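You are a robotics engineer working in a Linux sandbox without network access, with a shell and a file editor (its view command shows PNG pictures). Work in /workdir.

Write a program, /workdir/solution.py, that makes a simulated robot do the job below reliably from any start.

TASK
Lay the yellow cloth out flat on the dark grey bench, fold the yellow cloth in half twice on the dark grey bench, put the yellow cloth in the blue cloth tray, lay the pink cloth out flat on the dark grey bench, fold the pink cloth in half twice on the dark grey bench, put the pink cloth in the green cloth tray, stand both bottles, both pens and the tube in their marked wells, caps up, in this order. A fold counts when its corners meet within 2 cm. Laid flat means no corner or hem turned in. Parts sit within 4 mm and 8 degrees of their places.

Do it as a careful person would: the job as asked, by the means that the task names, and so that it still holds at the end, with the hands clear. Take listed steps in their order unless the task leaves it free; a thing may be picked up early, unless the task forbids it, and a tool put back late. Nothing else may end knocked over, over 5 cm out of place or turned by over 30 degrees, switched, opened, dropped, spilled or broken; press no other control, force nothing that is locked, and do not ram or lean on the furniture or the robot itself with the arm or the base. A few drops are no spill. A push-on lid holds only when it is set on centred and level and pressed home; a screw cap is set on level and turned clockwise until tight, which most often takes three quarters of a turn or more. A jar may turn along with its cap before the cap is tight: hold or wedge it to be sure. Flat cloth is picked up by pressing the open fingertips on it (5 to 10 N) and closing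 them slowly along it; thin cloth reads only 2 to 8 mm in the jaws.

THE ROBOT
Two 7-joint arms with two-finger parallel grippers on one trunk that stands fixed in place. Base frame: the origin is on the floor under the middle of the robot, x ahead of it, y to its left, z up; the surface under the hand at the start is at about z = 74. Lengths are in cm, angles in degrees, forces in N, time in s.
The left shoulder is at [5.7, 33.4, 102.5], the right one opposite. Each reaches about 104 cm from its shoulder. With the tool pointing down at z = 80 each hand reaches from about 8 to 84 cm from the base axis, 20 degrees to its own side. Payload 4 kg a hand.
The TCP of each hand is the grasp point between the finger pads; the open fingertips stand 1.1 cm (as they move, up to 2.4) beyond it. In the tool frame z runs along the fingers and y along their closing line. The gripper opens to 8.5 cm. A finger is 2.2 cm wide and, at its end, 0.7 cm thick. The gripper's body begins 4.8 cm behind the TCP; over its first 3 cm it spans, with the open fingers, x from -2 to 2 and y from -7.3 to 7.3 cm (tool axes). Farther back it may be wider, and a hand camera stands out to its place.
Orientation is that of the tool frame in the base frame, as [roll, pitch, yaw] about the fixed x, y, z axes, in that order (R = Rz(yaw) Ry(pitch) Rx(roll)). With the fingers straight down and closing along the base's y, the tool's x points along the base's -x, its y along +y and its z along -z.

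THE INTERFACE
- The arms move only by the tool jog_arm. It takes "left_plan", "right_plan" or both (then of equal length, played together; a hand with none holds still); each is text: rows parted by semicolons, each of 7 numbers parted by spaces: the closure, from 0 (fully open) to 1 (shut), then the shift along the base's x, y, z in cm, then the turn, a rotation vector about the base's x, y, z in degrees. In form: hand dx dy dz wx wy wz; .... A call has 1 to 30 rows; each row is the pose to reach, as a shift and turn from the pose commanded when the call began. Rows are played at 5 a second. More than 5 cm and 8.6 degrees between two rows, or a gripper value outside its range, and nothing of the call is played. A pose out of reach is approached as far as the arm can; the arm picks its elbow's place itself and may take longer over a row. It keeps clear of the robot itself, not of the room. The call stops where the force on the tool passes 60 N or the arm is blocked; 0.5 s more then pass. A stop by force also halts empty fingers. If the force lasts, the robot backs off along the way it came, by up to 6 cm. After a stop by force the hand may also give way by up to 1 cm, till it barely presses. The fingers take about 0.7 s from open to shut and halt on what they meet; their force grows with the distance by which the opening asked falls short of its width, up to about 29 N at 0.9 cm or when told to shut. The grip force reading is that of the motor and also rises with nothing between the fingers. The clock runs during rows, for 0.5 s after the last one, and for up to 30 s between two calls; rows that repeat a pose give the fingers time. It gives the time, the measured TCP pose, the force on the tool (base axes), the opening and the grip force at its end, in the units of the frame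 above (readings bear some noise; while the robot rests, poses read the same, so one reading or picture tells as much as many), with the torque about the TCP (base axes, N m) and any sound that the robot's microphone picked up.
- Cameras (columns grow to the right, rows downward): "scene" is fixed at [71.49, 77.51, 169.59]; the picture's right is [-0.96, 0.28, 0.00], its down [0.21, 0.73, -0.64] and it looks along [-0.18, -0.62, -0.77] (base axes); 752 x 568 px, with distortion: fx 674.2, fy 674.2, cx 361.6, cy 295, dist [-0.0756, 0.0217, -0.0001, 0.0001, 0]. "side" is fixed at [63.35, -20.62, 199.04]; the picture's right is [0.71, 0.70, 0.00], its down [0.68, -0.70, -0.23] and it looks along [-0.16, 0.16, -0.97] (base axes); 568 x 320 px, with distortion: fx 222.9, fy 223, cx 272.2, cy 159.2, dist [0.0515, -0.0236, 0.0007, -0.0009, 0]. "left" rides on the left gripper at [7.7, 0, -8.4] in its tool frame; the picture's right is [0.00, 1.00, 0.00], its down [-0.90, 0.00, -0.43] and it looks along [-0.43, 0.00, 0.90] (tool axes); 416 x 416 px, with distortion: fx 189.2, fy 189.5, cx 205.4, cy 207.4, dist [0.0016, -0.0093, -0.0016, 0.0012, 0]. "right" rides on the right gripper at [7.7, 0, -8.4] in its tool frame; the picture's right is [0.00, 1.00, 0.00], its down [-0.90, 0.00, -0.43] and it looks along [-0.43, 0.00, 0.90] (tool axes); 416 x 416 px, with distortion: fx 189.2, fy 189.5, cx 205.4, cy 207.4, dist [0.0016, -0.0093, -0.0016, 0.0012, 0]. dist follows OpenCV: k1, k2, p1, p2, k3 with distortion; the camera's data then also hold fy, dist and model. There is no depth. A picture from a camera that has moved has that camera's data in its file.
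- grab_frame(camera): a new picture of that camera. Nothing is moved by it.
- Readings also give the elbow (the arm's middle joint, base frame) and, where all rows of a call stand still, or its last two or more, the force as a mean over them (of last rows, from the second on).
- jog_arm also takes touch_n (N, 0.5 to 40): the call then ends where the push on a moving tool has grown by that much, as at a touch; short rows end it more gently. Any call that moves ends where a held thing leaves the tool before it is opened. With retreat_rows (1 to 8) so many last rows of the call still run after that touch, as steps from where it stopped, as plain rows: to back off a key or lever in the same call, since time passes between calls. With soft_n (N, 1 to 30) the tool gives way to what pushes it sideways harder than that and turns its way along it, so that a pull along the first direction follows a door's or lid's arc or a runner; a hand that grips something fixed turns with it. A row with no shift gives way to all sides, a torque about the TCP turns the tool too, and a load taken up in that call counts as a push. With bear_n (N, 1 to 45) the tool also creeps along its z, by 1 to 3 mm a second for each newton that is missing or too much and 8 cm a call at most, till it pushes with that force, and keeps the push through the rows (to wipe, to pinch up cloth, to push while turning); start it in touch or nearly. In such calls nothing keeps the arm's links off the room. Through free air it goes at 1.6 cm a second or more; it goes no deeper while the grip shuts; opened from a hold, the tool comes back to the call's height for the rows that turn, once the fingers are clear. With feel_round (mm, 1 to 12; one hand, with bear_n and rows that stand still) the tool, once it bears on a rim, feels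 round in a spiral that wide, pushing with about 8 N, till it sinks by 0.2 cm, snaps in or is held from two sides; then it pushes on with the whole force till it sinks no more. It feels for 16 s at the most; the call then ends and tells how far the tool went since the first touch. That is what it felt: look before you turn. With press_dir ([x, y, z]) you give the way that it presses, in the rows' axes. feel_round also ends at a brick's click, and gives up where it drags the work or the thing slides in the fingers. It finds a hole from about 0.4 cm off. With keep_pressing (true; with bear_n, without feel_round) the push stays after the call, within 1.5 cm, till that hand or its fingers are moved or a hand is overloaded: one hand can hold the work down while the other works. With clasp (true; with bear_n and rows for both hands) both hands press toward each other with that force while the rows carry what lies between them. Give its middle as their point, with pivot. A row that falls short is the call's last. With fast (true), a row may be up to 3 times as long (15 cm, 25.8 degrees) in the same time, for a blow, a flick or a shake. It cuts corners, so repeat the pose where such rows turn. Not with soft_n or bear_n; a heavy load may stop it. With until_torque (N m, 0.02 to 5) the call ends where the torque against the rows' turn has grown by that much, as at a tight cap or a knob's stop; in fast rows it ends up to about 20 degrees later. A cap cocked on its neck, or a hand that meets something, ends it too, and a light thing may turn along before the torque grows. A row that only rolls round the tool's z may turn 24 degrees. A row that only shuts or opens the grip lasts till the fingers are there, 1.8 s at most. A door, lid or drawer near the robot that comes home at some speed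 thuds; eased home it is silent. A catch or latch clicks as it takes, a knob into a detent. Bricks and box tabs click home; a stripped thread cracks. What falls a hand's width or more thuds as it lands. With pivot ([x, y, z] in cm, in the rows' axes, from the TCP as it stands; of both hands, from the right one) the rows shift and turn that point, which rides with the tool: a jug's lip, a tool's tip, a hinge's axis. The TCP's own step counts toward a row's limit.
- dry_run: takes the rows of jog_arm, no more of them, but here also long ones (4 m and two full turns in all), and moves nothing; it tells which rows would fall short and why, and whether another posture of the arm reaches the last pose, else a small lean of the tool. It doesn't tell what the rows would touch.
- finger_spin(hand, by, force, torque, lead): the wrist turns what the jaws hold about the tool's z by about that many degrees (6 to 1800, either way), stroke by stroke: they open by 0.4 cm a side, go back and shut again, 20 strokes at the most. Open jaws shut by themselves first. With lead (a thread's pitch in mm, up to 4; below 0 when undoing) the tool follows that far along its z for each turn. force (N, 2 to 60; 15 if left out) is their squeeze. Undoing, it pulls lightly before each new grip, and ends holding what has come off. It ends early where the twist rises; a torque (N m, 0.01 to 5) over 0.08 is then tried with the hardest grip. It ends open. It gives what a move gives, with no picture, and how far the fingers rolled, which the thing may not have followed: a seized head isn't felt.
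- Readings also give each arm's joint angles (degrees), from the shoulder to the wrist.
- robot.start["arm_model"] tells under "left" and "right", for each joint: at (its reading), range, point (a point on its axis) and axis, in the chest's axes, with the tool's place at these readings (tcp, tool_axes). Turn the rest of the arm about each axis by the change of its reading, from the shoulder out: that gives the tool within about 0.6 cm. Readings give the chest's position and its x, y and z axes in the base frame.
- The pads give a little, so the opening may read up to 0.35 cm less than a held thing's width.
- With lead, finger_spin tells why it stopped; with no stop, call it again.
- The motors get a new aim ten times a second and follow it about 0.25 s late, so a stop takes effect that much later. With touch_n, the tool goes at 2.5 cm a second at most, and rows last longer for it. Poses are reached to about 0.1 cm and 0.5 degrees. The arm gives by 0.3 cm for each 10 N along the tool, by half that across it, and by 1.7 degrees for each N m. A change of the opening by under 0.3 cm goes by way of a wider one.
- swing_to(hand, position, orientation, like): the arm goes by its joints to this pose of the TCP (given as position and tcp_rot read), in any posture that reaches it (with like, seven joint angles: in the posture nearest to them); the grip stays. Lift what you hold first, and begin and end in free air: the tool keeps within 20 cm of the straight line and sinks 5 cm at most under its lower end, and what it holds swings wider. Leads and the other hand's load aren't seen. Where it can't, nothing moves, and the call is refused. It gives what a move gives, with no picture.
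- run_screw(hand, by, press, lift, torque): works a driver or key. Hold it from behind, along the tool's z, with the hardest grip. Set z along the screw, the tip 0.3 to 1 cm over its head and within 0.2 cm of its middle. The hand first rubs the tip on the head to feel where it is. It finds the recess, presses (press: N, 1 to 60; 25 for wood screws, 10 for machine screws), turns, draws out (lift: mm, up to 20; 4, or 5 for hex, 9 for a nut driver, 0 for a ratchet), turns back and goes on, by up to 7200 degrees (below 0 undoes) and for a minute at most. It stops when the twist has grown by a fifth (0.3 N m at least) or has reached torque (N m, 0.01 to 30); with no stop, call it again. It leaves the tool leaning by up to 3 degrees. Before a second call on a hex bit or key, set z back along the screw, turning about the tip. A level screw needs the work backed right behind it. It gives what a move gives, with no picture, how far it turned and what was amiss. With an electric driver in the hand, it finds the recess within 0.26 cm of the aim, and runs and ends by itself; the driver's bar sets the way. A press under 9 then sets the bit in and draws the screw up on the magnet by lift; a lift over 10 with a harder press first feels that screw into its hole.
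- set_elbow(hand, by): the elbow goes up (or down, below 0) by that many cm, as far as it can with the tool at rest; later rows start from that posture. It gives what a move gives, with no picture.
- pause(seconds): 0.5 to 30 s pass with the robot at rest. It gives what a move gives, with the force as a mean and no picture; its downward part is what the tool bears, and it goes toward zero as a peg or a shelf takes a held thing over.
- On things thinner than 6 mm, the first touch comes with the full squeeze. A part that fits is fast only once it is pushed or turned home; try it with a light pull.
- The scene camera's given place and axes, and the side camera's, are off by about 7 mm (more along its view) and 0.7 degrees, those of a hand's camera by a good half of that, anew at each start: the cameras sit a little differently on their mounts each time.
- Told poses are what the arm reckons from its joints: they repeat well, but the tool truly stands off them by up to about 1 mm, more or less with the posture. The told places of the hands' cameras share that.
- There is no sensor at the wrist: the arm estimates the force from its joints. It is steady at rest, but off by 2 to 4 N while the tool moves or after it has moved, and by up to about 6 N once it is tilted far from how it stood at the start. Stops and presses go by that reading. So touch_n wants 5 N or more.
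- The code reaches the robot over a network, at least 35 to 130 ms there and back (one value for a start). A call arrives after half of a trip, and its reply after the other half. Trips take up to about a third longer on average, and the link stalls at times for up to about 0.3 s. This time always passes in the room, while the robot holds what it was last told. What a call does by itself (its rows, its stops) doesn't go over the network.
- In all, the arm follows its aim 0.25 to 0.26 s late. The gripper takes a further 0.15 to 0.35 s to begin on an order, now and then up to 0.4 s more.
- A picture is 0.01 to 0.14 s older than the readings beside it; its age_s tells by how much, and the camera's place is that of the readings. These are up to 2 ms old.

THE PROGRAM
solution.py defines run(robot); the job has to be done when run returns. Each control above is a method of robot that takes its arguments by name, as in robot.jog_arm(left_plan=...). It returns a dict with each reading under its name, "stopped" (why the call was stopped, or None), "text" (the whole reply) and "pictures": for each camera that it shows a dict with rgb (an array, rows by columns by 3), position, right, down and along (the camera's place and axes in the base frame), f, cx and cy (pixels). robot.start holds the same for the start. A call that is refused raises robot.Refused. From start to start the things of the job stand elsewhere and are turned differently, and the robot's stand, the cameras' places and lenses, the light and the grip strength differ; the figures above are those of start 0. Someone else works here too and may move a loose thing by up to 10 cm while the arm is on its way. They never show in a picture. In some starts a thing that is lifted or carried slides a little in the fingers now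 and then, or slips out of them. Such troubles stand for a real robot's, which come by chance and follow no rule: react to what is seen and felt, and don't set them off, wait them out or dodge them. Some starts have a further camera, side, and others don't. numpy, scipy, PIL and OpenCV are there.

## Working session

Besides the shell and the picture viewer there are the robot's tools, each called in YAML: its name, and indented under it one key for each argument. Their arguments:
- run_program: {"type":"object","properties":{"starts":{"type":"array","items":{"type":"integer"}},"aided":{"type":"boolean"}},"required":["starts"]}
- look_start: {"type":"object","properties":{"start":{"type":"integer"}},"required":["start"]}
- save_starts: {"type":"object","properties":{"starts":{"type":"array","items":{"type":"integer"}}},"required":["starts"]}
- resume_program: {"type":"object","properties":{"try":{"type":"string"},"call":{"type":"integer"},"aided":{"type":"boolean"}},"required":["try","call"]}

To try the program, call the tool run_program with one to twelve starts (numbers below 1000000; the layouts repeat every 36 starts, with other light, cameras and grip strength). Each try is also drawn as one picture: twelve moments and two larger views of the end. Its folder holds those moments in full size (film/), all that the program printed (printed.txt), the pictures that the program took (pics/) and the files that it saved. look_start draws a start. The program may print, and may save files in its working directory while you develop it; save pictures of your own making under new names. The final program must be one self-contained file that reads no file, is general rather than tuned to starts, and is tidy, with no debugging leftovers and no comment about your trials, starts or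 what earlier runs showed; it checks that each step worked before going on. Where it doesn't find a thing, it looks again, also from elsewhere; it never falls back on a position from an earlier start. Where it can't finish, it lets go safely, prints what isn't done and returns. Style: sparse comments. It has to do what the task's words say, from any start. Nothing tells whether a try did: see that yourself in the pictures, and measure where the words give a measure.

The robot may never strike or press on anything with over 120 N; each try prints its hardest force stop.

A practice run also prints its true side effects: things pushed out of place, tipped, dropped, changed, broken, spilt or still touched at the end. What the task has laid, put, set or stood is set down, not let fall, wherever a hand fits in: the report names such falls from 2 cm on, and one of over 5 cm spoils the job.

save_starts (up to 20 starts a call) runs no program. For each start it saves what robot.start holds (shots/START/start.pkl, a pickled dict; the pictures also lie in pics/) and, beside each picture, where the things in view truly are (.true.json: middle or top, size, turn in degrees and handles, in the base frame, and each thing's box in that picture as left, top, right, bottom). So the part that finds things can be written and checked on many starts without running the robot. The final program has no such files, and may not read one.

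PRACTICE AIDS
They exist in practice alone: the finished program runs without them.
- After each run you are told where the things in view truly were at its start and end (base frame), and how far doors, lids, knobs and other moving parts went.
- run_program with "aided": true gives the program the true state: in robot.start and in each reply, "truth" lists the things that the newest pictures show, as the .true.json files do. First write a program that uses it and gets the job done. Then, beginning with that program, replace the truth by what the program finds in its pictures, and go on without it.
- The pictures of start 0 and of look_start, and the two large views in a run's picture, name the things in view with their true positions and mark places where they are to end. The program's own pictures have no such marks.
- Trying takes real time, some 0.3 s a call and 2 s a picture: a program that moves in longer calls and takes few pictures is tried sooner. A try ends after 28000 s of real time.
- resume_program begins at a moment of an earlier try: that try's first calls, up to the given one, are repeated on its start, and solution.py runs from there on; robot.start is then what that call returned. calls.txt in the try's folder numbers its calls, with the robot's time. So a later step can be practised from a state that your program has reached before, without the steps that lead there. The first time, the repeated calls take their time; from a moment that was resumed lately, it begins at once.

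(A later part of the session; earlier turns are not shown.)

```bash
cd /workdir && cat src/10_core.py src/80_job.py && cat dev/build.py && cat dev/ed.py
```

```text
"""Flattens and folds two cloths, lays them in their trays and stands the cleaning kit in its block."""
import itertools
import math
from collections import Counter, namedtuple
from contextlib import suppress
from functools import cached_property, partial

import cv2
import numpy as np
from scipy.optimize import least_squares, minimize
from scipy.spatial.transform import Rotation
import time, pickle  #D
T0, LIMIT = time.time(), 58  #D
class TimeUp(Exception): pass  #D
LOG = open("log.txt", "w", buffering=1)  #D
def log(*a): print(*[np.round(x, 2).tolist() if isinstance(x, (np.ndarray, float)) else x for x in a], file=LOG)  #D

BENCH = 74.0
HANDS = ("left", "right")
SIDE = {"left": 1, "right": -1}
OTHER = {"left": "right", "right": "left"}
SHOULDER = {"left": np.array([5.7, 33.4, 102.5]), "right": np.array([5.7, -33.4, 102.5])}
UPPER_ARM, FOREARM, WRIST = 42.08, 31.45, 30.95
NEAR, REACH = 25.5, 70.5
JAW = 8.5
UP = np.array([0.0, 0.0, 1.0])


class Trouble(Exception):
    """A step that could not be done."""


def unit(v):
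    v = np.asarray(v, float)
    return v / max(np.linalg.norm(v), 1e-9)


def norm(v):
    return float(np.linalg.norm(v))


def heading(angle):
    return np.array([math.cos(math.radians(angle)), math.sin(math.radians(angle))])


def bearing(v):
    return math.degrees(math.atan2(v[1], v[0]))


def across(v):
    return np.array([-v[1], v[0]])


def at(xy, z):
    return np.array([xy[0], xy[1], z], float)


def wrap(angle, near=0.0, period=360.0):
    return (angle - near + period / 2) % period - period / 2 + near


def closure(width):
    return float(np.clip(1 - width / JAW, 0, 1))


# ---------------------------------------------------------------- motion

class Pose(namedtuple("Pose", "p yaw lean grip")):
    """TCP place; yaw 0 has the camera toward the robot; lean is where the fingers point, in degrees from down."""

    @property
    def axes(self):
        tilt = Rotation.from_rotvec([self.lean[1], -self.lean[0], 0], degrees=True)
        return (tilt * Rotation.from_euler("z", self.yaw, degrees=True)).as_matrix() @ np.diag([-1.0, 1.0, -1.0])

    @property
    def wrist(self):
        return self.p - WRIST * self.axes[:, 2]

    def spheres(self):
        """Rough shape of the fingers, the gap between them, the hand and the wrist: middles and radii."""
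        half = JAW * (1 - self.grip) / 2
        finger = [(0.55, half + 0.4, 1.2, 0.75), (-0.55, half + 0.4, 1.2, 0.75), (0, half / 2.5, 1.2, 0.75),
                  (0, half + 0.7, -0.8, 1.2), (0, half + 1.3, -3.4, 1.6), (0, 2.8 + half * 0.55, -6.8, 2.2)]
        shape = np.array([(x, side * y, z, r) for x, y, z, r in finger for side in (1, -1)] + [
            (0, 0, -6.8, 2.2), (0, 0, -10.5, 4.2), (7.7, 0, -9.7, 2.8), (5, 0, -14, 2), (-4.5, 0, -15, 2.6), (0, 0, -17, 4.8),
            (0, 0, -23, 6.3), (0, 0, -30, 7)])
        return np.column_stack([self.p + shape[:, :3] @ self.axes.T, shape[:, 3]])

    def but(self, **changes):
        return self._replace(**{k: np.array(v, float) if k in ("p", "lean") else v for k, v in changes.items()})

    def shifted(self, by):
        return self.but(p=self.p + by)

    def close_to(self, other):
        return norm(self.p - other.p) < 1 and norm(self.axes - other.axes) < 0.15

    def toward(self, other, part):
        return Pose(*(a + part * (b - a) for a, b in zip(self, other)))


def pose(p, yaw, lean=(0, 0), grip=0.0):
    return Pose(np.array(p, float), float(yaw), np.array(lean, float), grip)


def pose_from(hand, p, axes, grip):
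    z = axes[:, 2]
    lean = unit(z[:2]) * math.degrees(math.acos(np.clip(-z[2], -1, 1)))
    upright = Rotation.from_rotvec([-lean[1], lean[0], 0], degrees=True).apply(axes[:, 0])
    return pose(p, wrap(bearing(-upright), 146 * SIDE[hand]), lean, grip)


def gap(first, second):
    """Least distance between two sets of spheres."""
    if not len(first) or not len(second):
        return math.inf
    return float((np.linalg.norm(first[:, None, :3] - second[:, :3], axis=-1) - first[:, 3:] - second[:, 3]).min())


def arm(hand, q):
    """Spheres along the arm, with the elbow as high as it goes."""
    line = q.wrist - SHOULDER[hand]
    along = unit(line)
    part = min((UPPER_ARM ** 2 - FOREARM ** 2 + line @ line) / (2 * norm(line)), UPPER_ARM)
    elbow = SHOULDER[hand] + part * along + math.sqrt(UPPER_ARM ** 2 - part ** 2) * unit(UP - along[2] * along)
    middles = np.concatenate([np.linspace(SHOULDER[hand], elbow, 11), np.linspace(elbow, q.wrist, 11)[1:]])
    return np.column_stack([middles, np.interp(range(21), [7, 10, 13], [4.5, 7, 4.5])])


def clearances(poses):
    """The room between the two hands, and between the two arms."""
    return gap(*(poses[h].spheres() for h in HANDS)), gap(*(arm(h, poses[h]) for h in HANDS))


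def in_reach(hand, q):
    return NEAR <= norm(q.wrist - SHOULDER[hand]) <= REACH


def reaching(hand, q):
    """The pose, leaned away from the shoulder or toward it as far as its place needs."""
    out = unit((q.p - SHOULDER[hand])[:2]) * (-1 if norm(q.wrist - SHOULDER[hand]) < NEAR else 1)
    for extra in range(0, 60, 2):
        leaned = q.but(lean=q.lean + extra * out)
        if in_reach(hand, leaned):
            break
    return leaned


def overlooking(hand, xy, height, yaw):
    """The hand above a place or, if that is too far, nearer the shoulder and pointing at it."""
    out = unit(xy - SHOULDER[hand][:2])
    for lean in range(0, 60, 2):
        q = pose(at(xy - height * math.tan(math.radians(lean)) * out, BENCH + height), yaw, lean * out)
        if norm(q.wrist - SHOULDER[hand]) <= REACH:
            break
    return q


def resting(hand):
    return pose([38, 36 * SIDE[hand], BENCH + 30], 150 * SIDE[hand])


class Rig:
    """The two arms and their cameras."""

    def __init__(self, robot):
        self.robot = robot
        self.now = dict(robot.start)
        self.grip = {h: closure(self.width(h)) for h in HANDS}
        self.mount = {h: np.zeros(6) for h in HANDS}
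        self.grey = dict.fromkeys(HANDS)
        self.truth = robot.start.get("truth")  #D
        self.calls = 0  #D

    def width(self, hand):
        return self.now[hand + "_gripper_width"]

    def force(self, hand):
        return np.array(self.now[hand + "_force"], float)

    def pose(self, hand):
        axes = Rotation.from_euler("xyz", self.now[hand + "_tcp_rot"], degrees=True).as_matrix()
        return pose_from(hand, self.now[hand + "_position"], axes, self.grip[hand])

    def call(self, control, **arguments):
        t0 = time.time()  #D
        if t0 - T0 > LIMIT * 60: raise TimeUp  #D
        self.calls += 1  #D
        reply = getattr(self.robot, control)(**arguments)
        self.now.update(reply)
        self.truth = reply.get("truth") or self.truth  #D
        if control != "dry_run": log("#%d" % self.calls, control[:4], "%.0fs t=%.1f" % (time.time() - t0, self.now["clock"]), *[" ".join([h[0], *("%.1f" % v for v in self.pose(h).p), "y%.0f" % self.pose(h).yaw, "l%.0f,%.0f" % tuple(self.pose(h).lean), "F%.0f,%.0f,%.0f" % tuple(self.force(h)), "w%.2f/%.0f" % (self.width(h), self.now[h + "_grip_force"])]) for h in HANDS if h + "_plan" in arguments or h == arguments.get("hand")], arguments.get("camera", ""), {k: v for k, v in arguments.items() if k not in ("left_plan", "right_plan", "camera")} or "", (reply.get("stopped") or "")[:200])  #D
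        return reply

    def look(self, hand):
        picture = self.call("grab_frame", camera=hand)["pictures"][hand]
        return View(picture, hand, self.mount[hand], self.grey[hand])

    def plan_text(self, hand, poses):
        start = self.pose(hand)
        turns = Rotation.from_matrix([q.axes @ start.axes.T for q in poses]).as_rotvec(degrees=True)
        return "; ".join(" ".join("%.3f" % v for v in (q.grip, *(q.p - start.p), *turn)) for q, turn in zip(poses, turns))

    def play(self, rows, **options):
        """Runs each hand's poses as rows; tells why they were stopped, if they were."""
        for first in range(0, max(map(len, rows.values())), 30):
            part = {h: poses[first:first + 30] for h, poses in rows.items()}
            plans = {h + "_plan": self.plan_text(h, poses) for h, poses in part.items()}
            self.grip.update({h: poses[-1].grip for h, poses in part.items()})
            reply = self.call("jog_arm", **plans, **options)
            if reply["stopped"]:
                return reply["stopped"]
            if "out of reach" in reply["text"]: log("SHORT", [l[:200] for l in reply["text"].split("\n") if "out of reach" in l], [(self.now[h + "_joint angles"], self.now[h + "_elbow"]) for h in part])  #D
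            if "out of reach" in reply["text"] and not all(self.pose(h).close_to(poses[-1]) for h, poses in part.items()):
                return "a pose is out of reach"
        return None

    def rows_for(self, ways, step, turn_step=7.8):
        ways = {h: w if isinstance(w, list) else [w] for h, w in ways.items()}
        rows = {h: [] for h in ways}
        last = {h: self.pose(h) for h in ways}
        for i in range(max(map(len, ways.values()))):
            goal = {h: w[min(i, len(w) - 1)] for h, w in ways.items()}
            count = 1
            for h, q in goal.items():
                turn = abs(q.yaw - last[h].yaw) + 0.3 * norm(q.lean - last[h].lean), norm(q.lean - last[h].lean)
                count = max(count, math.ceil(norm(q.p - last[h].p) / step), math.ceil(math.hypot(*turn) / turn_step))
            for h, q in goal.items():
                rows[h] += [last[h].toward(q, (j + 1) / count) for j in range(count)]
            last = goal
        return rows

    def can_follow(self, hand, way):
        rows = self.rows_for({hand: way}, 40, 40)[hand]
        try:
            reply = self.call("dry_run", **{hand + "_plan": self.plan_text(hand, rows)})
        except self.robot.Refused as refusal:
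            log("dry refused", str(refusal)[:150])  #D
            return False
        if any("fall short" in key for key in reply): log("dry", len(rows), reply["text"][:170])  #D
        return not any("fall short" in key for key in reply)

    def move(self, ways, step=4.5, hold=0, **options):
        """Takes each hand through its waypoints, the hands in step with each other."""
        return self.play({h: r + r[-1:] * hold for h, r in self.rows_for(ways, step).items()}, **options)

    def withdraw(self, ways, step=2.5):
        """A move away from what was held, taken up again where it ends because that has left the fingers."""
        rows = self.rows_for(ways, step)
        hand = next(iter(rows))
        for _ in range(3):
            if not self.play(rows):
                return
            done = int(np.argmin([norm(q.p - self.pose(hand).p) for q in rows[hand]]))
            rows = {h: poses[done:] for h, poses in rows.items()}

    def swing(self, hand, q):
        """Goes to a pose in free air by the joints, there with the elbow up and outward; the arm stays if it finds no way."""
        orientation = Rotation.from_matrix(q.axes).as_euler("xyz", degrees=True).tolist()
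        with suppress(self.robot.Refused):
            self.call("swing_to", hand=hand, position=q.p.tolist(), orientation=orientation, like=[-10, 22, -45, 85, 15, 80, 146 - SIDE[hand] * q.yaw])
        log("JOINTS", hand, self.now[hand + "_joint angles"], self.now[hand + "_elbow"])  #D

    def part_elbows(self):
        """Elbows creep inward as the arms work, till they are in each other's way."""
        for h in HANDS:
            _, shoulder, twist, *_ = self.now[h + "_joint angles"]
            if shoulder < 0 or not -85 < twist < -12:
                log("ELBOW", h, self.now[h + "_joint angles"], self.now[h + "_elbow"])  #D
                self.swing(h, self.pose(h))

    def settle(self, hand):
        """Takes the arm to its own side, with the wrist in the middle of its range."""
        here = self.pose(hand)
        if here.p[2] < BENCH + 25:
            self.move({hand: reaching(hand, here.but(p=at(here.p, BENCH + 28)))})
        self.swing(hand, pose([42, 26 * SIDE[hand], BENCH + 32], 90 * SIDE[hand]))

    def travel(self, goals):
        """Goes through free air, round the other hand if it is in the way."""
        for h in goals:
            if abs(self.now[h + "_joint angles"][6] + SIDE[h] * self.pose(h).yaw - 146) > 150:
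                self.settle(h)
        here = {h: self.pose(h) for h in HANDS}

        def route(spread, rise):
            ways = {}
            for h, goal in goals.items():
                top = max(here[h].p[2], goal.p[2], BENCH + rise) if rise else BENCH + 17
                wide = [q.but(p=at(q.p[:2] + spread * unit((q.p - other.p)[:2]), max(q.p[2], top)))
                        for q, other in ((here[h], here[OTHER[h]]), (goal, goals.get(OTHER[h], here[OTHER[h]])))]
                ways[h] = [reaching(h, q) for q in wide] + [goal] if spread else [goal]
            return ways

        def clearance(ways):
            rows = self.rows_for(ways, 4.5)
            count = len(next(iter(rows.values())))
            return min(min(clearances({h: rows[h][i] if h in rows else here[h] for h in HANDS})) for i in range(count))

        routes = [route(spread, rise) for spread, rise in ((0, 0), (4, 0), (9, 0), (4, 17), (9, 17), (15, 17), (15, 30))]
        ways = next((r for r in routes if clearance(r) > 0.5), None) or max(routes, key=clearance)
        for retry in ((7, 0), None, (12, 20), None):
            stopped = self.move(ways)
            if not stopped:
                return
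            for h in () if retry else HANDS:
                self.settle(h)
            here = {h: self.pose(h) for h in HANDS}
            ways = route(*retry or (5, 0))
        raise Trouble(f"an arm could not get to its place: {stopped}")

    def thing(self, name):  #D
        tr = self.truth.get("things", self.truth) if isinstance(self.truth, dict) else self.truth  #D
        return next((t for t in tr or [] if t["name"] == name and "centre" in t), None)  #D



# ---------------------------------------------------------------- the job

TRAYS = {"yellow": "blue", "pink": "green"}
ROUNDS = 60
ROUNDS = 30  #D


def survey(rig):
    """Pictures of the whole bench from both hands."""
    views = []
    for x, y, yaw, lean in ((42, 14, 60, 0), (57, 22, 160, 20), (44, 36, 235, 0)):
        rig.travel({h: reaching(h, pose([x, y * SIDE[h], BENCH + 32], yaw * SIDE[h], (lean, 0))) for h in HANDS})
        views += [rig.look(h) for h in HANDS]
    return views


def free_place(item, others, edge, box):
    """The nearest place for the thing's foot beyond the edge and clear of the others, within a box known to be bench."""
    best = math.inf, None
    for xy in itertools.product(*(np.arange(low + 2, high - 2, 1.5) for low, high in zip(*box))):
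        moved = item._replace(foot=item.foot + at(xy - item.middle[:2], 0))
        spheres = moved.spheres()
        if spheres[:, 1].min() > edge + 1 and spheres[:, 1].max() < box[1][1]:
            cost = 0.1 * norm(moved.foot - item.foot) + max(0, 5 - gap(spheres, others)) ** 2 + 0.2 * max(0, 34 - xy[0], xy[0] - 66)
            best = min(best, (cost, moved.foot), key=lambda place: place[0])
    return best[1]


class Job:
    def __init__(self, rig):
        self.rig = rig
        self.kit, self.cloths = Kit(rig), Cloths(rig)
        self.trays, self.heaps = {}, {}
        self.to_fold, self.surveys = list(TRAYS), 0

    def prepare(self):
        rig = self.rig
        views = [View(rig.robot.start["pictures"][h], h, rig.mount[h]) for h in HANDS if h in rig.robot.start["pictures"]]
        views += survey(rig)
        for h in HANDS:
            own = [v for v in views if v.hand == h]
            rig.mount[h], rig.grey[h] = calibrate(own), np.median([v.grey for v in own], axis=0)
        pickle.dump([(v.hand, v.picture) for v in views], open("views.pkl", "wb"))  #D
        self.arrange(views)

    def arrange(self, views):
        """Finds everything and frees a part of the bench beside the trays."""
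        cloths = self.cloths
        self.surveys += 1
        for colour in TRAYS.values():
            tray = find_tray(views, colour)
            self.trays[colour] = self.look_at_tray(colour, np.array([52.0, -34.0]))[0] if tray is None else tray
        rims = np.concatenate(list(self.trays.values()))
        cloths.near_edge = cloths.near_edge or rims[:, 0].min() - 3.5
        cloths.centre = np.array([max(46, cloths.near_edge + 21), rims[:, 1].max() + 17.5])
        log("zone", cloths.centre, cloths.near_edge)  #D
        self.heaps = {colour: find_patch(views, colour, BENCH + 1) or cloths.observe(colour, level=BENCH + 1) for colour in self.to_fold}
        self.kit.locate_all(views)
        self.clear_kit()
        self.note_obstacles()
        for colour in self.to_fold[1:]:
            self.park(colour)
            self.note_obstacles(self.heaps[colour])

    def look_at_tray(self, colour, around):
        for shift in [(0, 0), (10, 0), (-10, 0), (0, -12), (20, -8), (-18, 8)]:
            self.rig.travel({"right": overlooking("right", around + shift - [4, 0], 27, -180)})
            view = self.rig.look("right")
            tray = find_tray([view], colour)
            if tray is not None:
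                return tray, view
        raise Trouble(f"the {colour} tray was not found")

    def note_obstacles(self, parked=None):
        """The kit, the trays' rims, the row of boxes beyond the trays and a cloth that waits its turn."""
        rims = np.concatenate([np.linspace(tray, np.roll(tray, 1, 0), 14).reshape(-1, 2) for tray in self.trays.values()])
        boxes = [(x, self.trays["green"][:, 1].max() - 1, BENCH + 3, 3) for x in self.cloths.near_edge + np.arange(59, 75, 3)]
        cloth = [(*xy, BENCH + 1.5, 1) for xy in parked.rim[::8]] if parked else []
        self.cloths.rims = rims
        self.cloths.obstacles = np.concatenate([self.kit.obstacles(), [(*xy, BENCH + 1.7, 0.8) for xy in rims], boxes + cloth])

    def clear_kit(self):
        """Moves the bottles and pens that are in the cloths' way farther left."""
        kit = self.kit
        cloth = np.array([(*xy, BENCH + 2, 0.5) for heap in self.heaps.values() for xy in heap.rim[::6]])
        known = np.concatenate([kit.obstacles()[:, :2], cloth[:, :2], *self.trays.values()])
        for kind in sorted(KIT, key=lambda kind: not kit.items[kind].standing):
            item = kit.items[kind]
            edge = self.cloths.centre[1] + 21.5
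            if item.spheres()[:, 1].min() < edge:
                foot = free_place(item, np.concatenate([kit.obstacles(but=kind), cloth]), edge, (known.min(0), known.max(0)))
                log("ASIDE", kind.name, item.foot, foot)  #D
                if foot is not None:
                    kit.move_aside(kind, foot)

    def park(self, colour):
        """Takes a cloth to the far side of the bench, out of the other's way."""
        cloths, centre = self.cloths, self.cloths.centre
        room = min([8, *(y - centre[1] - 9 for x, y in self.heaps[self.to_fold[0]].rim if x > centre[0] + 22)])
        around = self.heaps[colour].middle
        for attempt in range(6):
            self.heaps[colour] = patch = cloths.observe(colour, around, BENCH + 1)
            log("PARK", patch.rim[:, 0].min() - centre[0])  #D
            if patch.rim[:, 0].min() > centre[0] + 23.5 - max(0, attempt - 1):
                return
            around = centre + [33, -4]
            places = cloths.inner_places(patch)
            cloths.trail("left" if centre[1] > -4 else "right", patch, places, centre + [33, max(room, -4)], centre + [33, -8])
        raise Trouble(f"the {colour} cloth could not be moved aside")

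    def see(self, colour, around, level):
        """The cloth's outline; if something has been moved into the free space, that is cleared first."""
        patch = self.cloths.observe(colour, around, level)
        if self.surveys < 4 and self.cloths.crowded(patch):
            self.arrange(survey(self.rig))
            patch = self.cloths.observe(colour, patch.middle, level)
        return patch

    def stow(self, patch):
        """Puts the folded cloth in its tray; tells whether it lies there, still folded."""
        colour = TRAYS[patch.colour]
        self.trays[colour] = self.look_at_tray(colour, self.trays[colour].mean(0))[0]
        self.note_obstacles()
        if not self.cloths.put_in(patch, self.trays[colour]):
            self.cloths.fetch(patch)
            return False
        self.trays[colour], view = self.look_at_tray(colour, self.trays[colour].mean(0))
        seen = find_patch([view], patch.colour, BENCH + 1.2)
        if seen: self.cloths.report(seen, patch.colour)  #D
        if not seen:
            return False
        margin = min(cv2.pointPolygonTest(self.trays[colour].astype(np.float32), tuple(xy), True) for xy in seen.rim)
        log("STOWED", self.trays[colour].mean(0), seen.middle, "margin", margin)  #D
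        return margin > 0.2 and seen.spans(HALF, HALF, 1.6, 1.2, 2.0)

    def flatten_or_fold(self, patch, tries):
        """The next move for a cloth that is not folded: a corner is turned out, it is laid anew or, if flat, folded."""
        cloths = self.cloths
        ease = 0.05 * np.clip(tries["nearly flat"] - 2, 0, 6)
        flat = patch.spans(CLOTH, CLOTH, 1.0 + ease, 0.7 + ease, 3.3)
        nearly = patch.spans(CLOTH, CLOTH, 1.5, 1.2, 3.3) or patch.spans(CLOTH, CLOTH, 1.0, 2.7, 4.2)
        tries["nearly flat"] += nearly
        ear = (flat or nearly and patch.partings[1] > 0.95) and cloths.find_ear(patch)
        if ear:
            tries["corners"] += 1
            if tries["corners"] % 3 == 0:
                cloths.smooth(patch, flip=ear.size > 1.1)
            elif not cloths.turn_out(ear):
                cloths.smooth(patch, flip=True)
        elif flat:
            tries["corners"] = tries["second folds"] = 0
            cloths.fold(patch, True, 46)
        else:
            cloths.smooth(patch)

    def put_away(self, colour):
        """Flat, folded twice and in its tray; begins anew where a step leaves the cloth untidy."""
        cloths, around, tries = self.cloths, self.heaps[colour].middle, Counter()
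        cloths.led, cloths.best, cloths.folds = np.zeros(2), 0, 0
        for _ in range(ROUNDS):
            patch, around = self.see(colour, around, BENCH + (0.2, 0.4, 0.8)[cloths.folds]), None
            try:
                if not cloths.folds:
                    self.flatten_or_fold(patch, tries)
                elif cloths.folds == 2 and patch.spans(HALF, HALF, 1.0, 0.6, 1.1) and patch.unevenness < 0.11:
                    if self.stow(patch):
                        return self.to_fold.remove(colour)
                    around = patch.middle
                elif cloths.folds == 1 and patch.spans(CLOTH, HALF, 1.2, 0.9, 2.0) and patch.unevenness < (0.13, 0.06, 0)[tries["second folds"]]:
                    tries["second folds"] += 1
                    cloths.fold(patch, False, self.trays[TRAYS[colour]][:, 0].mean())
                else:
                    tries["nearly flat"] = 0
                    cloths.fetch(patch)
            except (Trouble, self.rig.robot.Refused) as trouble:
                print(f"Trying again: {trouble}.")
                cloths.free_hands()
        raise Trouble(f"the {colour} cloth would not lie flat and fold neatly into its tray")

    def stand(self, kind):
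        self.rig.travel({"right": resting("right")})
        self.kit.stand(kind)

    def clear_hands(self):
        if self.kit.taken:
            self.kit.set_down(*self.kit.taken)
        self.cloths.free_hands()
        self.rig.travel({h: resting(h) for h in HANDS})


def run(robot):
    job = Job(Rig(robot))
    steps = [("freeing the bench", job.prepare)]
    steps += [(f"the {colour} cloth", partial(job.put_away, colour)) for colour in TRAYS]
    steps += [(f"the {kind.name}", partial(job.stand, kind)) for kind in KIT]
    try:
        while steps:
            steps[0][1]()
            log("DONE", steps[0][0])  #D
            steps.pop(0)
    except TimeUp: return print("TIME UP", [name for name, _ in steps][:1])  #D
    except (Trouble, robot.Refused) as trouble:
        print(f"Stopped: {trouble}. Not done: {', '.join(name for name, _ in steps)}.")
    try:
        job.clear_hands()
    except (Trouble, robot.Refused) as trouble:
        print(f"The hands could not be cleared: {trouble}.")
import sys,glob,re
# build.py [final] [extra files...] -> solution.py
args=sys.argv[1:]
final='final' in args
extra=[a for a in args if a!='final']
txt=''.join(open(f).read() for f in sorted(glob.glob('/workdir/src/*.py')))
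for f in extra: txt+='\n'+open(f).read()
if final:
    txt=''.join(l for l in txt.splitlines(True) if not l.rstrip().endswith('#D'))
    txt=re.sub(r'\n{4,}','\n\n\n',txt).rstrip()+'\n'
compile(txt,'solution.py','exec')
open('/workdir/solution.py','w').write(txt)
def sub(p,a,b):
    p='/workdir/src/'+p if '/' not in p else p
    s=open(p).read(); assert s.count(a)==1,(p,s.count(a),a); open(p,'w').write(s.replace(a,b))
def between(p,a,b,new):
    p='/workdir/src/'+p if '/' not in p else p
    s=open(p).read(); i=s.index(a); j=s.index(b,i) if b else len(s); open(p,'w').write(s[:i]+new+s[j:])
```

```bash
cd /workdir && sed -n 270,430p src/40_cloth.py
```

```text
        else:
            choices = [(np.array([x, self.rim_beside(x) + 14.7]), np.array([0.0, -1.0])) for x in range(34, 64, 2)]
        best = math.inf, None
        for (end, way), lean in itertools.product(choices, (28, 21, 14, 7, 0)):
            cost = (28 - lean) / 7 + abs(end[0] - 7 * way[0] - goal_x) / 12
            swept = np.array([(*(end + d * way + part * offsets["left"]), BENCH + 1, 0.5) for d in range(landing[0][0] - 1, 3, 2)
                              for part in np.linspace(-1, 1, 13) * (1 + 2 / norm(offsets["left"]))])
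            cost += 10 * max(0, 0.5 - gap(swept, self.obstacles)) + 3 * max(0, self.near_edge + 1 - swept[:, 0].min())
            cost += 0.5 * max(0, 7 - gap(swept[:13] + [0, 0, 5, 0], self.obstacles))
            if cost < best[0]:
                ways = {h: [by_tip(q.but(lean=q.lean - lean * way, grip=1.0), end + offsets[h] + d * way, z) for d, z in landing]
                        for h, q in poses.items()}
                cost += max(0, 3 - min(clearances({h: ways[h][i] for h in HANDS})[1] for i in (0, -1)))
                if cost < best[0] and all(in_reach(h, q) and gap(q.spheres(), self.obstacles) > 0.5 for h in HANDS for q in ways[h]):
                    best = cost, (ways, way, lean)
                    self.chosen = cost, end, way, lean  #D
        if not best[1]:
            raise Trouble("there is no room for a fold")
        log("RUNWAY", *self.chosen)  #D
        return best[1]

    # ---- moves

    def holds(self, hand):
        return self.rig.grip[hand] > 0.9 and self.rig.width(hand) > 0.09

    def hover(self, plan):
        self.rig.travel({h: reaching(h, q.but(p=at(q.p, HIGH))) for h, q in plan.items()})

    def tighten(self, hands):
        weak = [h for h in hands if self.holds(h) and self.rig.now[h + "_grip_force"] < 14]
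        if weak:
            self.rig.play({h: [self.rig.pose(h).but(grip=g) for g in (0.948, 1.0, 1.0)] for h in weak})

    def shut(self, hands, rows, **options):
        rig = self.rig
        rig.play({h: [rig.pose(h).but(grip=g) for g in (*np.linspace(rig.grip[h], 0.985, rows + 1)[1:], 0.948, 1.0)] for h in hands}, **options)
        self.tighten(hands)

    def press(self, hands, **options):
        self.rig.play({h: [self.rig.pose(h)] * 6 for h in hands}, **PRESS, **options)

    def pinch(self, plan):
        """Presses the open fingertips on flat cloth and draws them shut."""
        self.rig.move({h: [q.shifted([0, 0, 4]), q.shifted([0, 0, 0.8])] for h, q in plan.items()})
        self.press(plan)
        self.shut(plan, 8, **PRESS)

    def push_up(self, width):
        """Presses the fingertips on the cloth, closes them to this width round a ridge and lifts them just clear."""
        rig = self.rig
        for _ in range(4):
            rig.grip.update({h: closure(rig.width(h)) for h in HANDS})
            self.press(HANDS)
            span = max(map(rig.width, HANDS))
            widths = [*np.linspace(span, width, 1 + math.ceil(abs(span - width) / 0.45))[1:], width]
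            if not rig.play({h: [rig.pose(h).but(grip=closure(w)) for w in widths] for h in HANDS}, **PRESS):
                break
        rig.play({h: [rig.pose(h).shifted(UP)] * 2 for h in HANDS})

    def gather(self, plan):
        """Pinches two layers: a low ridge sets the line, and a high one is clamped deep enough to hold the inner layer too."""
        rig = self.rig
        rig.move({h: [q.shifted([0, 0, 4]), q.shifted([0, 0, 0.8])] for h, q in plan.items()})
        self.push_up(2.4)
        opened = {h: rig.pose(h).but(grip=closure(WIDE)) for h in HANDS}
        rig.play({h: [q] * 4 + [q.but(p=at(q.p, BENCH + tip_length(WIDE) + 0.9))] for h, q in opened.items()})
        self.push_up(3.0)
        self.shut(HANDS, 5)
        return all(self.holds(h) and rig.width(h) > BOTH_LAYERS for h in HANDS)

    def pluck(self, plan, heights):
        """Takes only the topmost folds, so that no pile is crushed; goes deeper while the fingers stay empty."""
        rig = self.rig
        for height in heights:
            rig.move({h: [rig.pose(h).but(grip=q.grip), q.shifted([0, 0, 6]), q.shifted([0, 0, height])] for h, q in plan.items()})
            self.shut(plan, 4)
            rig.move({h: rig.pose(h).shifted([0, 0, 3.5]) for h in plan}, step=2)
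            plan = {h: q for h, q in plan.items() if not self.holds(h)}
            if not plan:
                return
        rig.play({h: [rig.pose(h).but(grip=q.grip)] * 2 for h, q in plan.items()})
        self.pinch(plan)

    def take(self, patch, plan, spots):
        """Grips the spots; tells whether each hand got hold of cloth."""
        rig = self.rig
        flat = {h: q for h, q in plan.items() if spots[h].flat}
        if flat:
            self.pinch(flat)
            missed = {h: q.but(grip=min(q.grip, closure(NARROW + 0.7))) for h, q in flat.items() if not self.holds(h)}
            if missed:
                rig.move({h: [rig.pose(h).shifted([0, 0, 2.5]), q.shifted([0, 0, 3])] for h, q in missed.items()}, hold=2)
                self.pinch(missed)
        if len(flat) < len(plan) and all(self.holds(h) for h in flat):
            self.pluck({h: q for h, q in plan.items() if h not in flat}, (3.0, 1.9, 0.9)[patch.area > 290:])
        return all(self.holds(h) for h in plan)

    def carry(self, ways, step=3.0, **options):
        """Moves hands that hold the cloth; tells whether they all still do."""
        stopped = self.rig.move({h: [reaching(h, q) for q in way] for h, way in ways.items()}, step=step, **options)
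        return not stopped and all(self.holds(h) for h in ways)

    def rise(self, hands):
        poses = {h: self.rig.pose(h) for h in hands}
        self.rig.withdraw({h: reaching(h, q.but(p=at(q.p, max(HIGH, q.p[2])))) for h, q in poses.items()}, step=4)

    def let_go(self, hands):
        """Lays down what the hands hold, along a slope toward the middle of the free space; opens them and rises."""
        rig = self.rig
        held = [rig.pose(h).p for h in hands if self.holds(h)]
        if held and held[0][2] > BENCH + 8:
            drop = held[0][2] - BENCH - 6.5
            slope = [np.sign(self.centre[0] - held[0][0]) * min(drop, 24), 0, -drop]
            rig.move({h: reaching(h, rig.pose(h).shifted(slope)) for h in hands}, step=3)
        rig.play({h: [rig.pose(h).but(grip=closure(3))] * 3 for h in hands})
        self.rise(hands)

    def free_hands(self):
        holding = [h for h in HANDS if self.holds(h)]
        if holding:
            self.let_go(holding)
        self.rise(HANDS)

    def unsnag(self, hand):
        """Lays down a cloth that hangs on a finger, and holds it there with the other hand while this one is drawn off."""
        rig, other, side = self.rig, OTHER[hand], np.array([0, SIDE[hand]])
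        log("UNSNAG", hand)  #D
        down = {h: reaching(h, by_tip(pose(np.zeros(3), 180 * SIDE[h], (0, -16 * SIDE[h]), float(h == other)), self.centre + d * side, 1.5))
                for h, d in ((hand, 12), (other, -3))}
        rig.travel({other: resting(other), hand: reaching(hand, down[hand].shifted(at(-20 * side, 27)))})
        rig.move({hand: down[hand]}, step=3)
        self.hover({other: down[other]})
        rig.move({other: down[other]}, step=3)
        self.press([other], keep_pressing=True)
        rig.withdraw({hand: reaching(hand, down[hand].shifted(at(4 * side, 28)))})
        self.rise([other])
        self.folds = 0

    def spread(self, way, span):
        """Sets the fingertips down and opens them along the cloth, which draws the pinched ridge flat."""
        def opened(q, width):
            return q.but(p=q.p + at(width / 2 * way, tip_length(width) - tip_length(0) - 0.25), grip=closure(width))

        self.press(HANDS)
        widths = [*np.linspace(0, span, 9)[1:], span, span]
        self.rig.play({h: [opened(self.rig.pose(h), width) for width in widths] for h in HANDS})

    def draw(self, way):
        """Takes the open hands on to the hem and draws the cloth along by it, which pulls out the last pleat."""
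        rig = self.rig
        steps = [(0, 2.5, closure(PINCH)), (1.2, 3.5, closure(1.5)), (2.4, 3.5, 1.0), (2.4, 1.3, 1.0)]
        rig.withdraw({h: [rig.pose(h).shifted(at(d * way, z)).but(grip=grip) for d, z, grip in steps] for h in HANDS}, step=1)
        self.slide(HANDS, 7 * way)

    def slide(self, hands, shift):
        """Presses the shut fingertips on the cloth, moves it along the bench and leaves it."""
        rig = self.rig
        self.press(hands)
        rig.move({h: rig.pose(h).shifted(at(shift, 0)) for h in hands}, step=1, **PRESS)
        rig.withdraw({h: reaching(h, rig.pose(h).but(p=at(rig.pose(h).p, BENCH + 9), grip=0.85)) for h in hands}, step=4)
```

```bash
cd /workdir && ls dev/ | head -100; diff dev/src_056/40_cloth.py src/40_cloth.py; ls dev/src_05*
```

```text
arm1.py
base.py
build.py
cfg.py
col.py
cu.py
cur.py
curl.py
cz.py
e1.py
e10.py
e11.py
e12.py
e13.py
e14.py
e15.py
e16.py
e17.py
e2.py
e3.py
e4.py
e5.py
e6.py
e7.py
e8.py
e9.py
ear2.py
ears.py
ed.py
f2.py
f3.py
f4.py
f5.py
f6.py
f7.py
f8.py
f9.py
foldpics.py
fp2.py
h1.py
h2.py
kits.py
last.py
lay.py
layouts.py
laypics.py
laystat.py
lib.py
mock.py
mont.py
o.sh
orth.py
ov.py
pk.py
r2.py
reach.py
rounds.py
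seq.py
sol_054.py
spyf.py
src_050
src_053
src_054
src_056
src_060
src_061
st.py
stat.py
sv.py
sv2.py
sv3.py
t1.py
t10.py
t11.py
t12.py
t13.py
t14.py
t15.py
t16.py
t17.py
t18.py
t19.py
t2.py
t20.py
t21.py
t3.py
t4.py
t5.py
t6.py
t7.py
t8.py
t9.py
trays.py
vw.py
w1.py
x1.py
x2.py
x3.py
x4.py
x5.py
5,6c5,6
< # Openings of the jaws: for an exact ridge in flat cloth, for one in two layers, and for any grip.
< NARROW, DOUBLED, PINCH = 4.5, 5.2, 6.0
---
> # Openings of the jaws: for an exact ridge in flat cloth, for any grip, and for a high ridge.
> NARROW, PINCH, WIDE = 4.5, 6.0, 8.0
15c15,16
< LANDING = [(-25, 15), (-25, 13.1), (-13.5, 10.6), (-8.5, 6), (-4.5, 1.4), (-3, 0.8), (0, 0.8)]
---
> FIRST_LANDING = [(-25, 15), (-25, 12.4), (-13, 8.9), (-8, 5.6), (-3.5, 1.4), (-2, 0.8), (0, 0.8)]
> SECOND_LANDING = [(-23, 13.3), (-23, 11), (-11, 7.3), (-6.5, 4.3), (-3, 1.2), (-1.7, 0.8), (0, 0.8)]
74c75
<         self.doubted, self.folds, self.crease = np.zeros(2), 0, None
---
>         self.doubted, self.folds, self.misses = np.zeros(2), 0, 0
265a267
>         landing = FIRST_LANDING if first else SECOND_LANDING
269c271
<             choices = [(np.array([x, self.rim_beside(x) + 13]), np.array([0.0, -1.0])) for x in range(34, 64, 2)]
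---
>             choices = [(np.array([x, self.rim_beside(x) + 14.7]), np.array([0.0, -1.0])) for x in range(34, 64, 2)]
273c275
<             swept = np.array([(*(end + d * way + part * offsets["left"]), BENCH + 1, 0.5) for d in range(-26, 3, 2)
---
>             swept = np.array([(*(end + d * way + part * offsets["left"]), BENCH + 1, 0.5) for d in range(landing[0][0] - 1, 3, 2)
278c280
<                 ways = {h: [by_tip(q.but(lean=q.lean - lean * way, grip=1.0), end + offsets[h] + d * way, z) for d, z in LANDING]
---
>                 ways = {h: [by_tip(q.but(lean=q.lean - lean * way, grip=1.0), end + offsets[h] + d * way, z) for d, z in landing]
310,311c312,331
<     def pinch(self, plan, doubled=False):
<         """Presses the open fingertips on flat cloth and draws them shut; two layers are let free before the last of it."""
---
>     def pinch(self, plan):
>         """Presses the open fingertips on flat cloth and draws them shut."""
>         self.rig.move({h: [q.shifted([0, 0, 4]), q.shifted([0, 0, 0.8])] for h, q in plan.items()})
>         self.press(plan)
>         self.shut(plan, 8, **PRESS)
> 
>     def push_up(self, width):
>         """Presses the fingertips on the cloth, closes them to this width round a ridge and lifts them just clear."""
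>         rig = self.rig
>         for _ in range(4):
>             rig.grip.update({h: closure(rig.width(h)) for h in HANDS})
>             self.press(HANDS)
>             span = max(map(rig.width, HANDS))
>             widths = [*np.linspace(span, width, 1 + math.ceil(abs(span - width) / 0.45))[1:], width]
>             if not rig.play({h: [rig.pose(h).but(grip=closure(w)) for w in widths] for h in HANDS}, **PRESS):
>                 break
>         rig.play({h: [rig.pose(h).shifted(UP)] * 2 for h in HANDS})
> 
>     def gather(self, plan):
>         """Pinches two layers: a low ridge sets the line, and a high one is clamped deep enough to hold the inner layer too."""
314,320c334,339
<         self.press(plan)
<         if doubled:
<             rig.play({h: [rig.pose(h).but(grip=closure(w)) for w in (*np.linspace(DOUBLED, 1.3, 11)[1:], 1.3)] for h in plan}, **PRESS)
<             rig.play({h: [rig.pose(h).shifted([0, 0, 0.4])] * 2 for h in plan})
<             self.shut(plan, 3)
<         else:
<             self.shut(plan, 8, **PRESS)
---
>         self.push_up(2.4)
>         opened = {h: rig.pose(h).but(grip=closure(WIDE)) for h in HANDS}
>         rig.play({h: [q] * 4 + [q.but(p=at(q.p, BENCH + tip_length(WIDE) + 0.9))] for h, q in opened.items()})
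>         self.push_up(3.0)
>         self.shut(HANDS, 5)
>         return all(self.holds(h) and rig.width(h) > BOTH_LAYERS for h in HANDS)
335c354
<     def take(self, patch, plan, spots, doubled=False):
---
>     def take(self, patch, plan, spots):
340c359
<             self.pinch(flat, doubled)
---
>             self.pinch(flat)
342c361
<             if missed and not doubled:
---
>             if missed:
413,414c432,435
<     def release(self, hands, way, lean):
<         """Opens the upper fingers off a fold that has been laid down, and draws the lower ones out from under it."""
---
>     def release(self, hands, way, lean, slip=0.0):
>         """Opens the upper fingers off a fold that has been laid down, and draws the lower ones out from under it.
> 
>         A deep grip first slips toward the fold's edge, so that this stays raised for the next grip."""
418c439,443
<         rig.play({h: [rig.pose(h).shifted(w * (0.35 * off + 0.1 * UP)).but(grip=closure(w)) for w in (1, 2, 3, 3)] for h in hands})
---
>         start = {h: rig.pose(h) for h in hands}
>         stages = [(0, (1, 2, 2)), (slip / 2, (2,)), (slip, (2, 2, 1.3, 0.7, 0.7))] if slip else []
>         for ahead, widths in [*stages, (slip, (1, 2, 3, 3))]:
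>             rig.withdraw({h: [q.shifted(at(ahead * way, 0) + w * (0.35 * off + 0.1 * UP)).but(grip=closure(w)) for w in widths]
>                           for h, q in start.items()})
577,582c602,603
<         if first:
<             places, span, goal = (a + FROM_SIDE * along, b - FROM_SIDE * along), NARROW, 90
<         else:
<             inward = along * np.sign(along @ self.crease)
<             places, span, goal = [(a + b) / 2 + d * inward for d in (-4.4, 5.2)], DOUBLED, 180
<         ends = [Spot(xy, [across(along)], True, span) for xy in places]
---
>         inset, goal = (FROM_SIDE, 90) if first else (norm(b - a) / 2 - 5.2, 180)
>         ends = [Spot(xy, [across(along)], True, NARROW) for xy in (a + inset * along, b - inset * along)]
594c615
<         gripped = self.take(patch, {h: q.shifted(at(shifts[h], 0)) for h, q in plan.items()}, spots, doubled=not first)
---
>         plan = {h: q.shifted(at(shifts[h], 0)) for h, q in plan.items()}
596c617
<         if not gripped or not (first or min(map(rig.width, HANDS)) > BOTH_LAYERS):
---
>         if not (self.take(patch, plan, spots) if first else self.gather(plan)):
598c619
<             self.spread(np.zeros(2), span)
---
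>             self.spread(np.zeros(2), NARROW if first else WIDE)
600c621
<         self.folds = 1 if first else 2
---
>         self.folds, self.misses = 1 if first else 2, 0
604d624
<             self.crease = way
607,608c627,629
<             if steady and self.carry(ways, step=2.5):
<                 return self.release(HANDS, way, lean)
---
>             if steady and self.carry(ways, step=2):
>                 self.spy("landed")  #D
>                 return self.release(HANDS, way, lean, 0 if first else 1.9)
619c640
<         if lacking > 11:
---
>         if lacking > 11 or self.misses > 1:
636c657
<         rig.move({hand: at_nose(-0.7, 0.15, 3.2)}, step=0.5, hold=1)
---
>         rig.move({hand: [at_nose(0.7, 0.05, 3.2), at_nose(-0.7, 0.1, 3.2)]}, step=0.5, hold=1)
646a668
>             self.misses += 1
dev/src_050:
10_core.py
20_view.py
30_shape.py
40_cloth.py
50_find.py
60_kit.py
80_job.py

dev/src_053:
10_core.py
20_view.py
30_shape.py
40_cloth.py
50_find.py
60_kit.py
80_job.py

dev/src_054:
10_core.py
20_view.py
30_shape.py
40_cloth.py
50_find.py
60_kit.py
80_job.py

dev/src_056:
10_core.py
20_view.py
30_shape.py
40_cloth.py
50_find.py
60_kit.py
80_job.py
```

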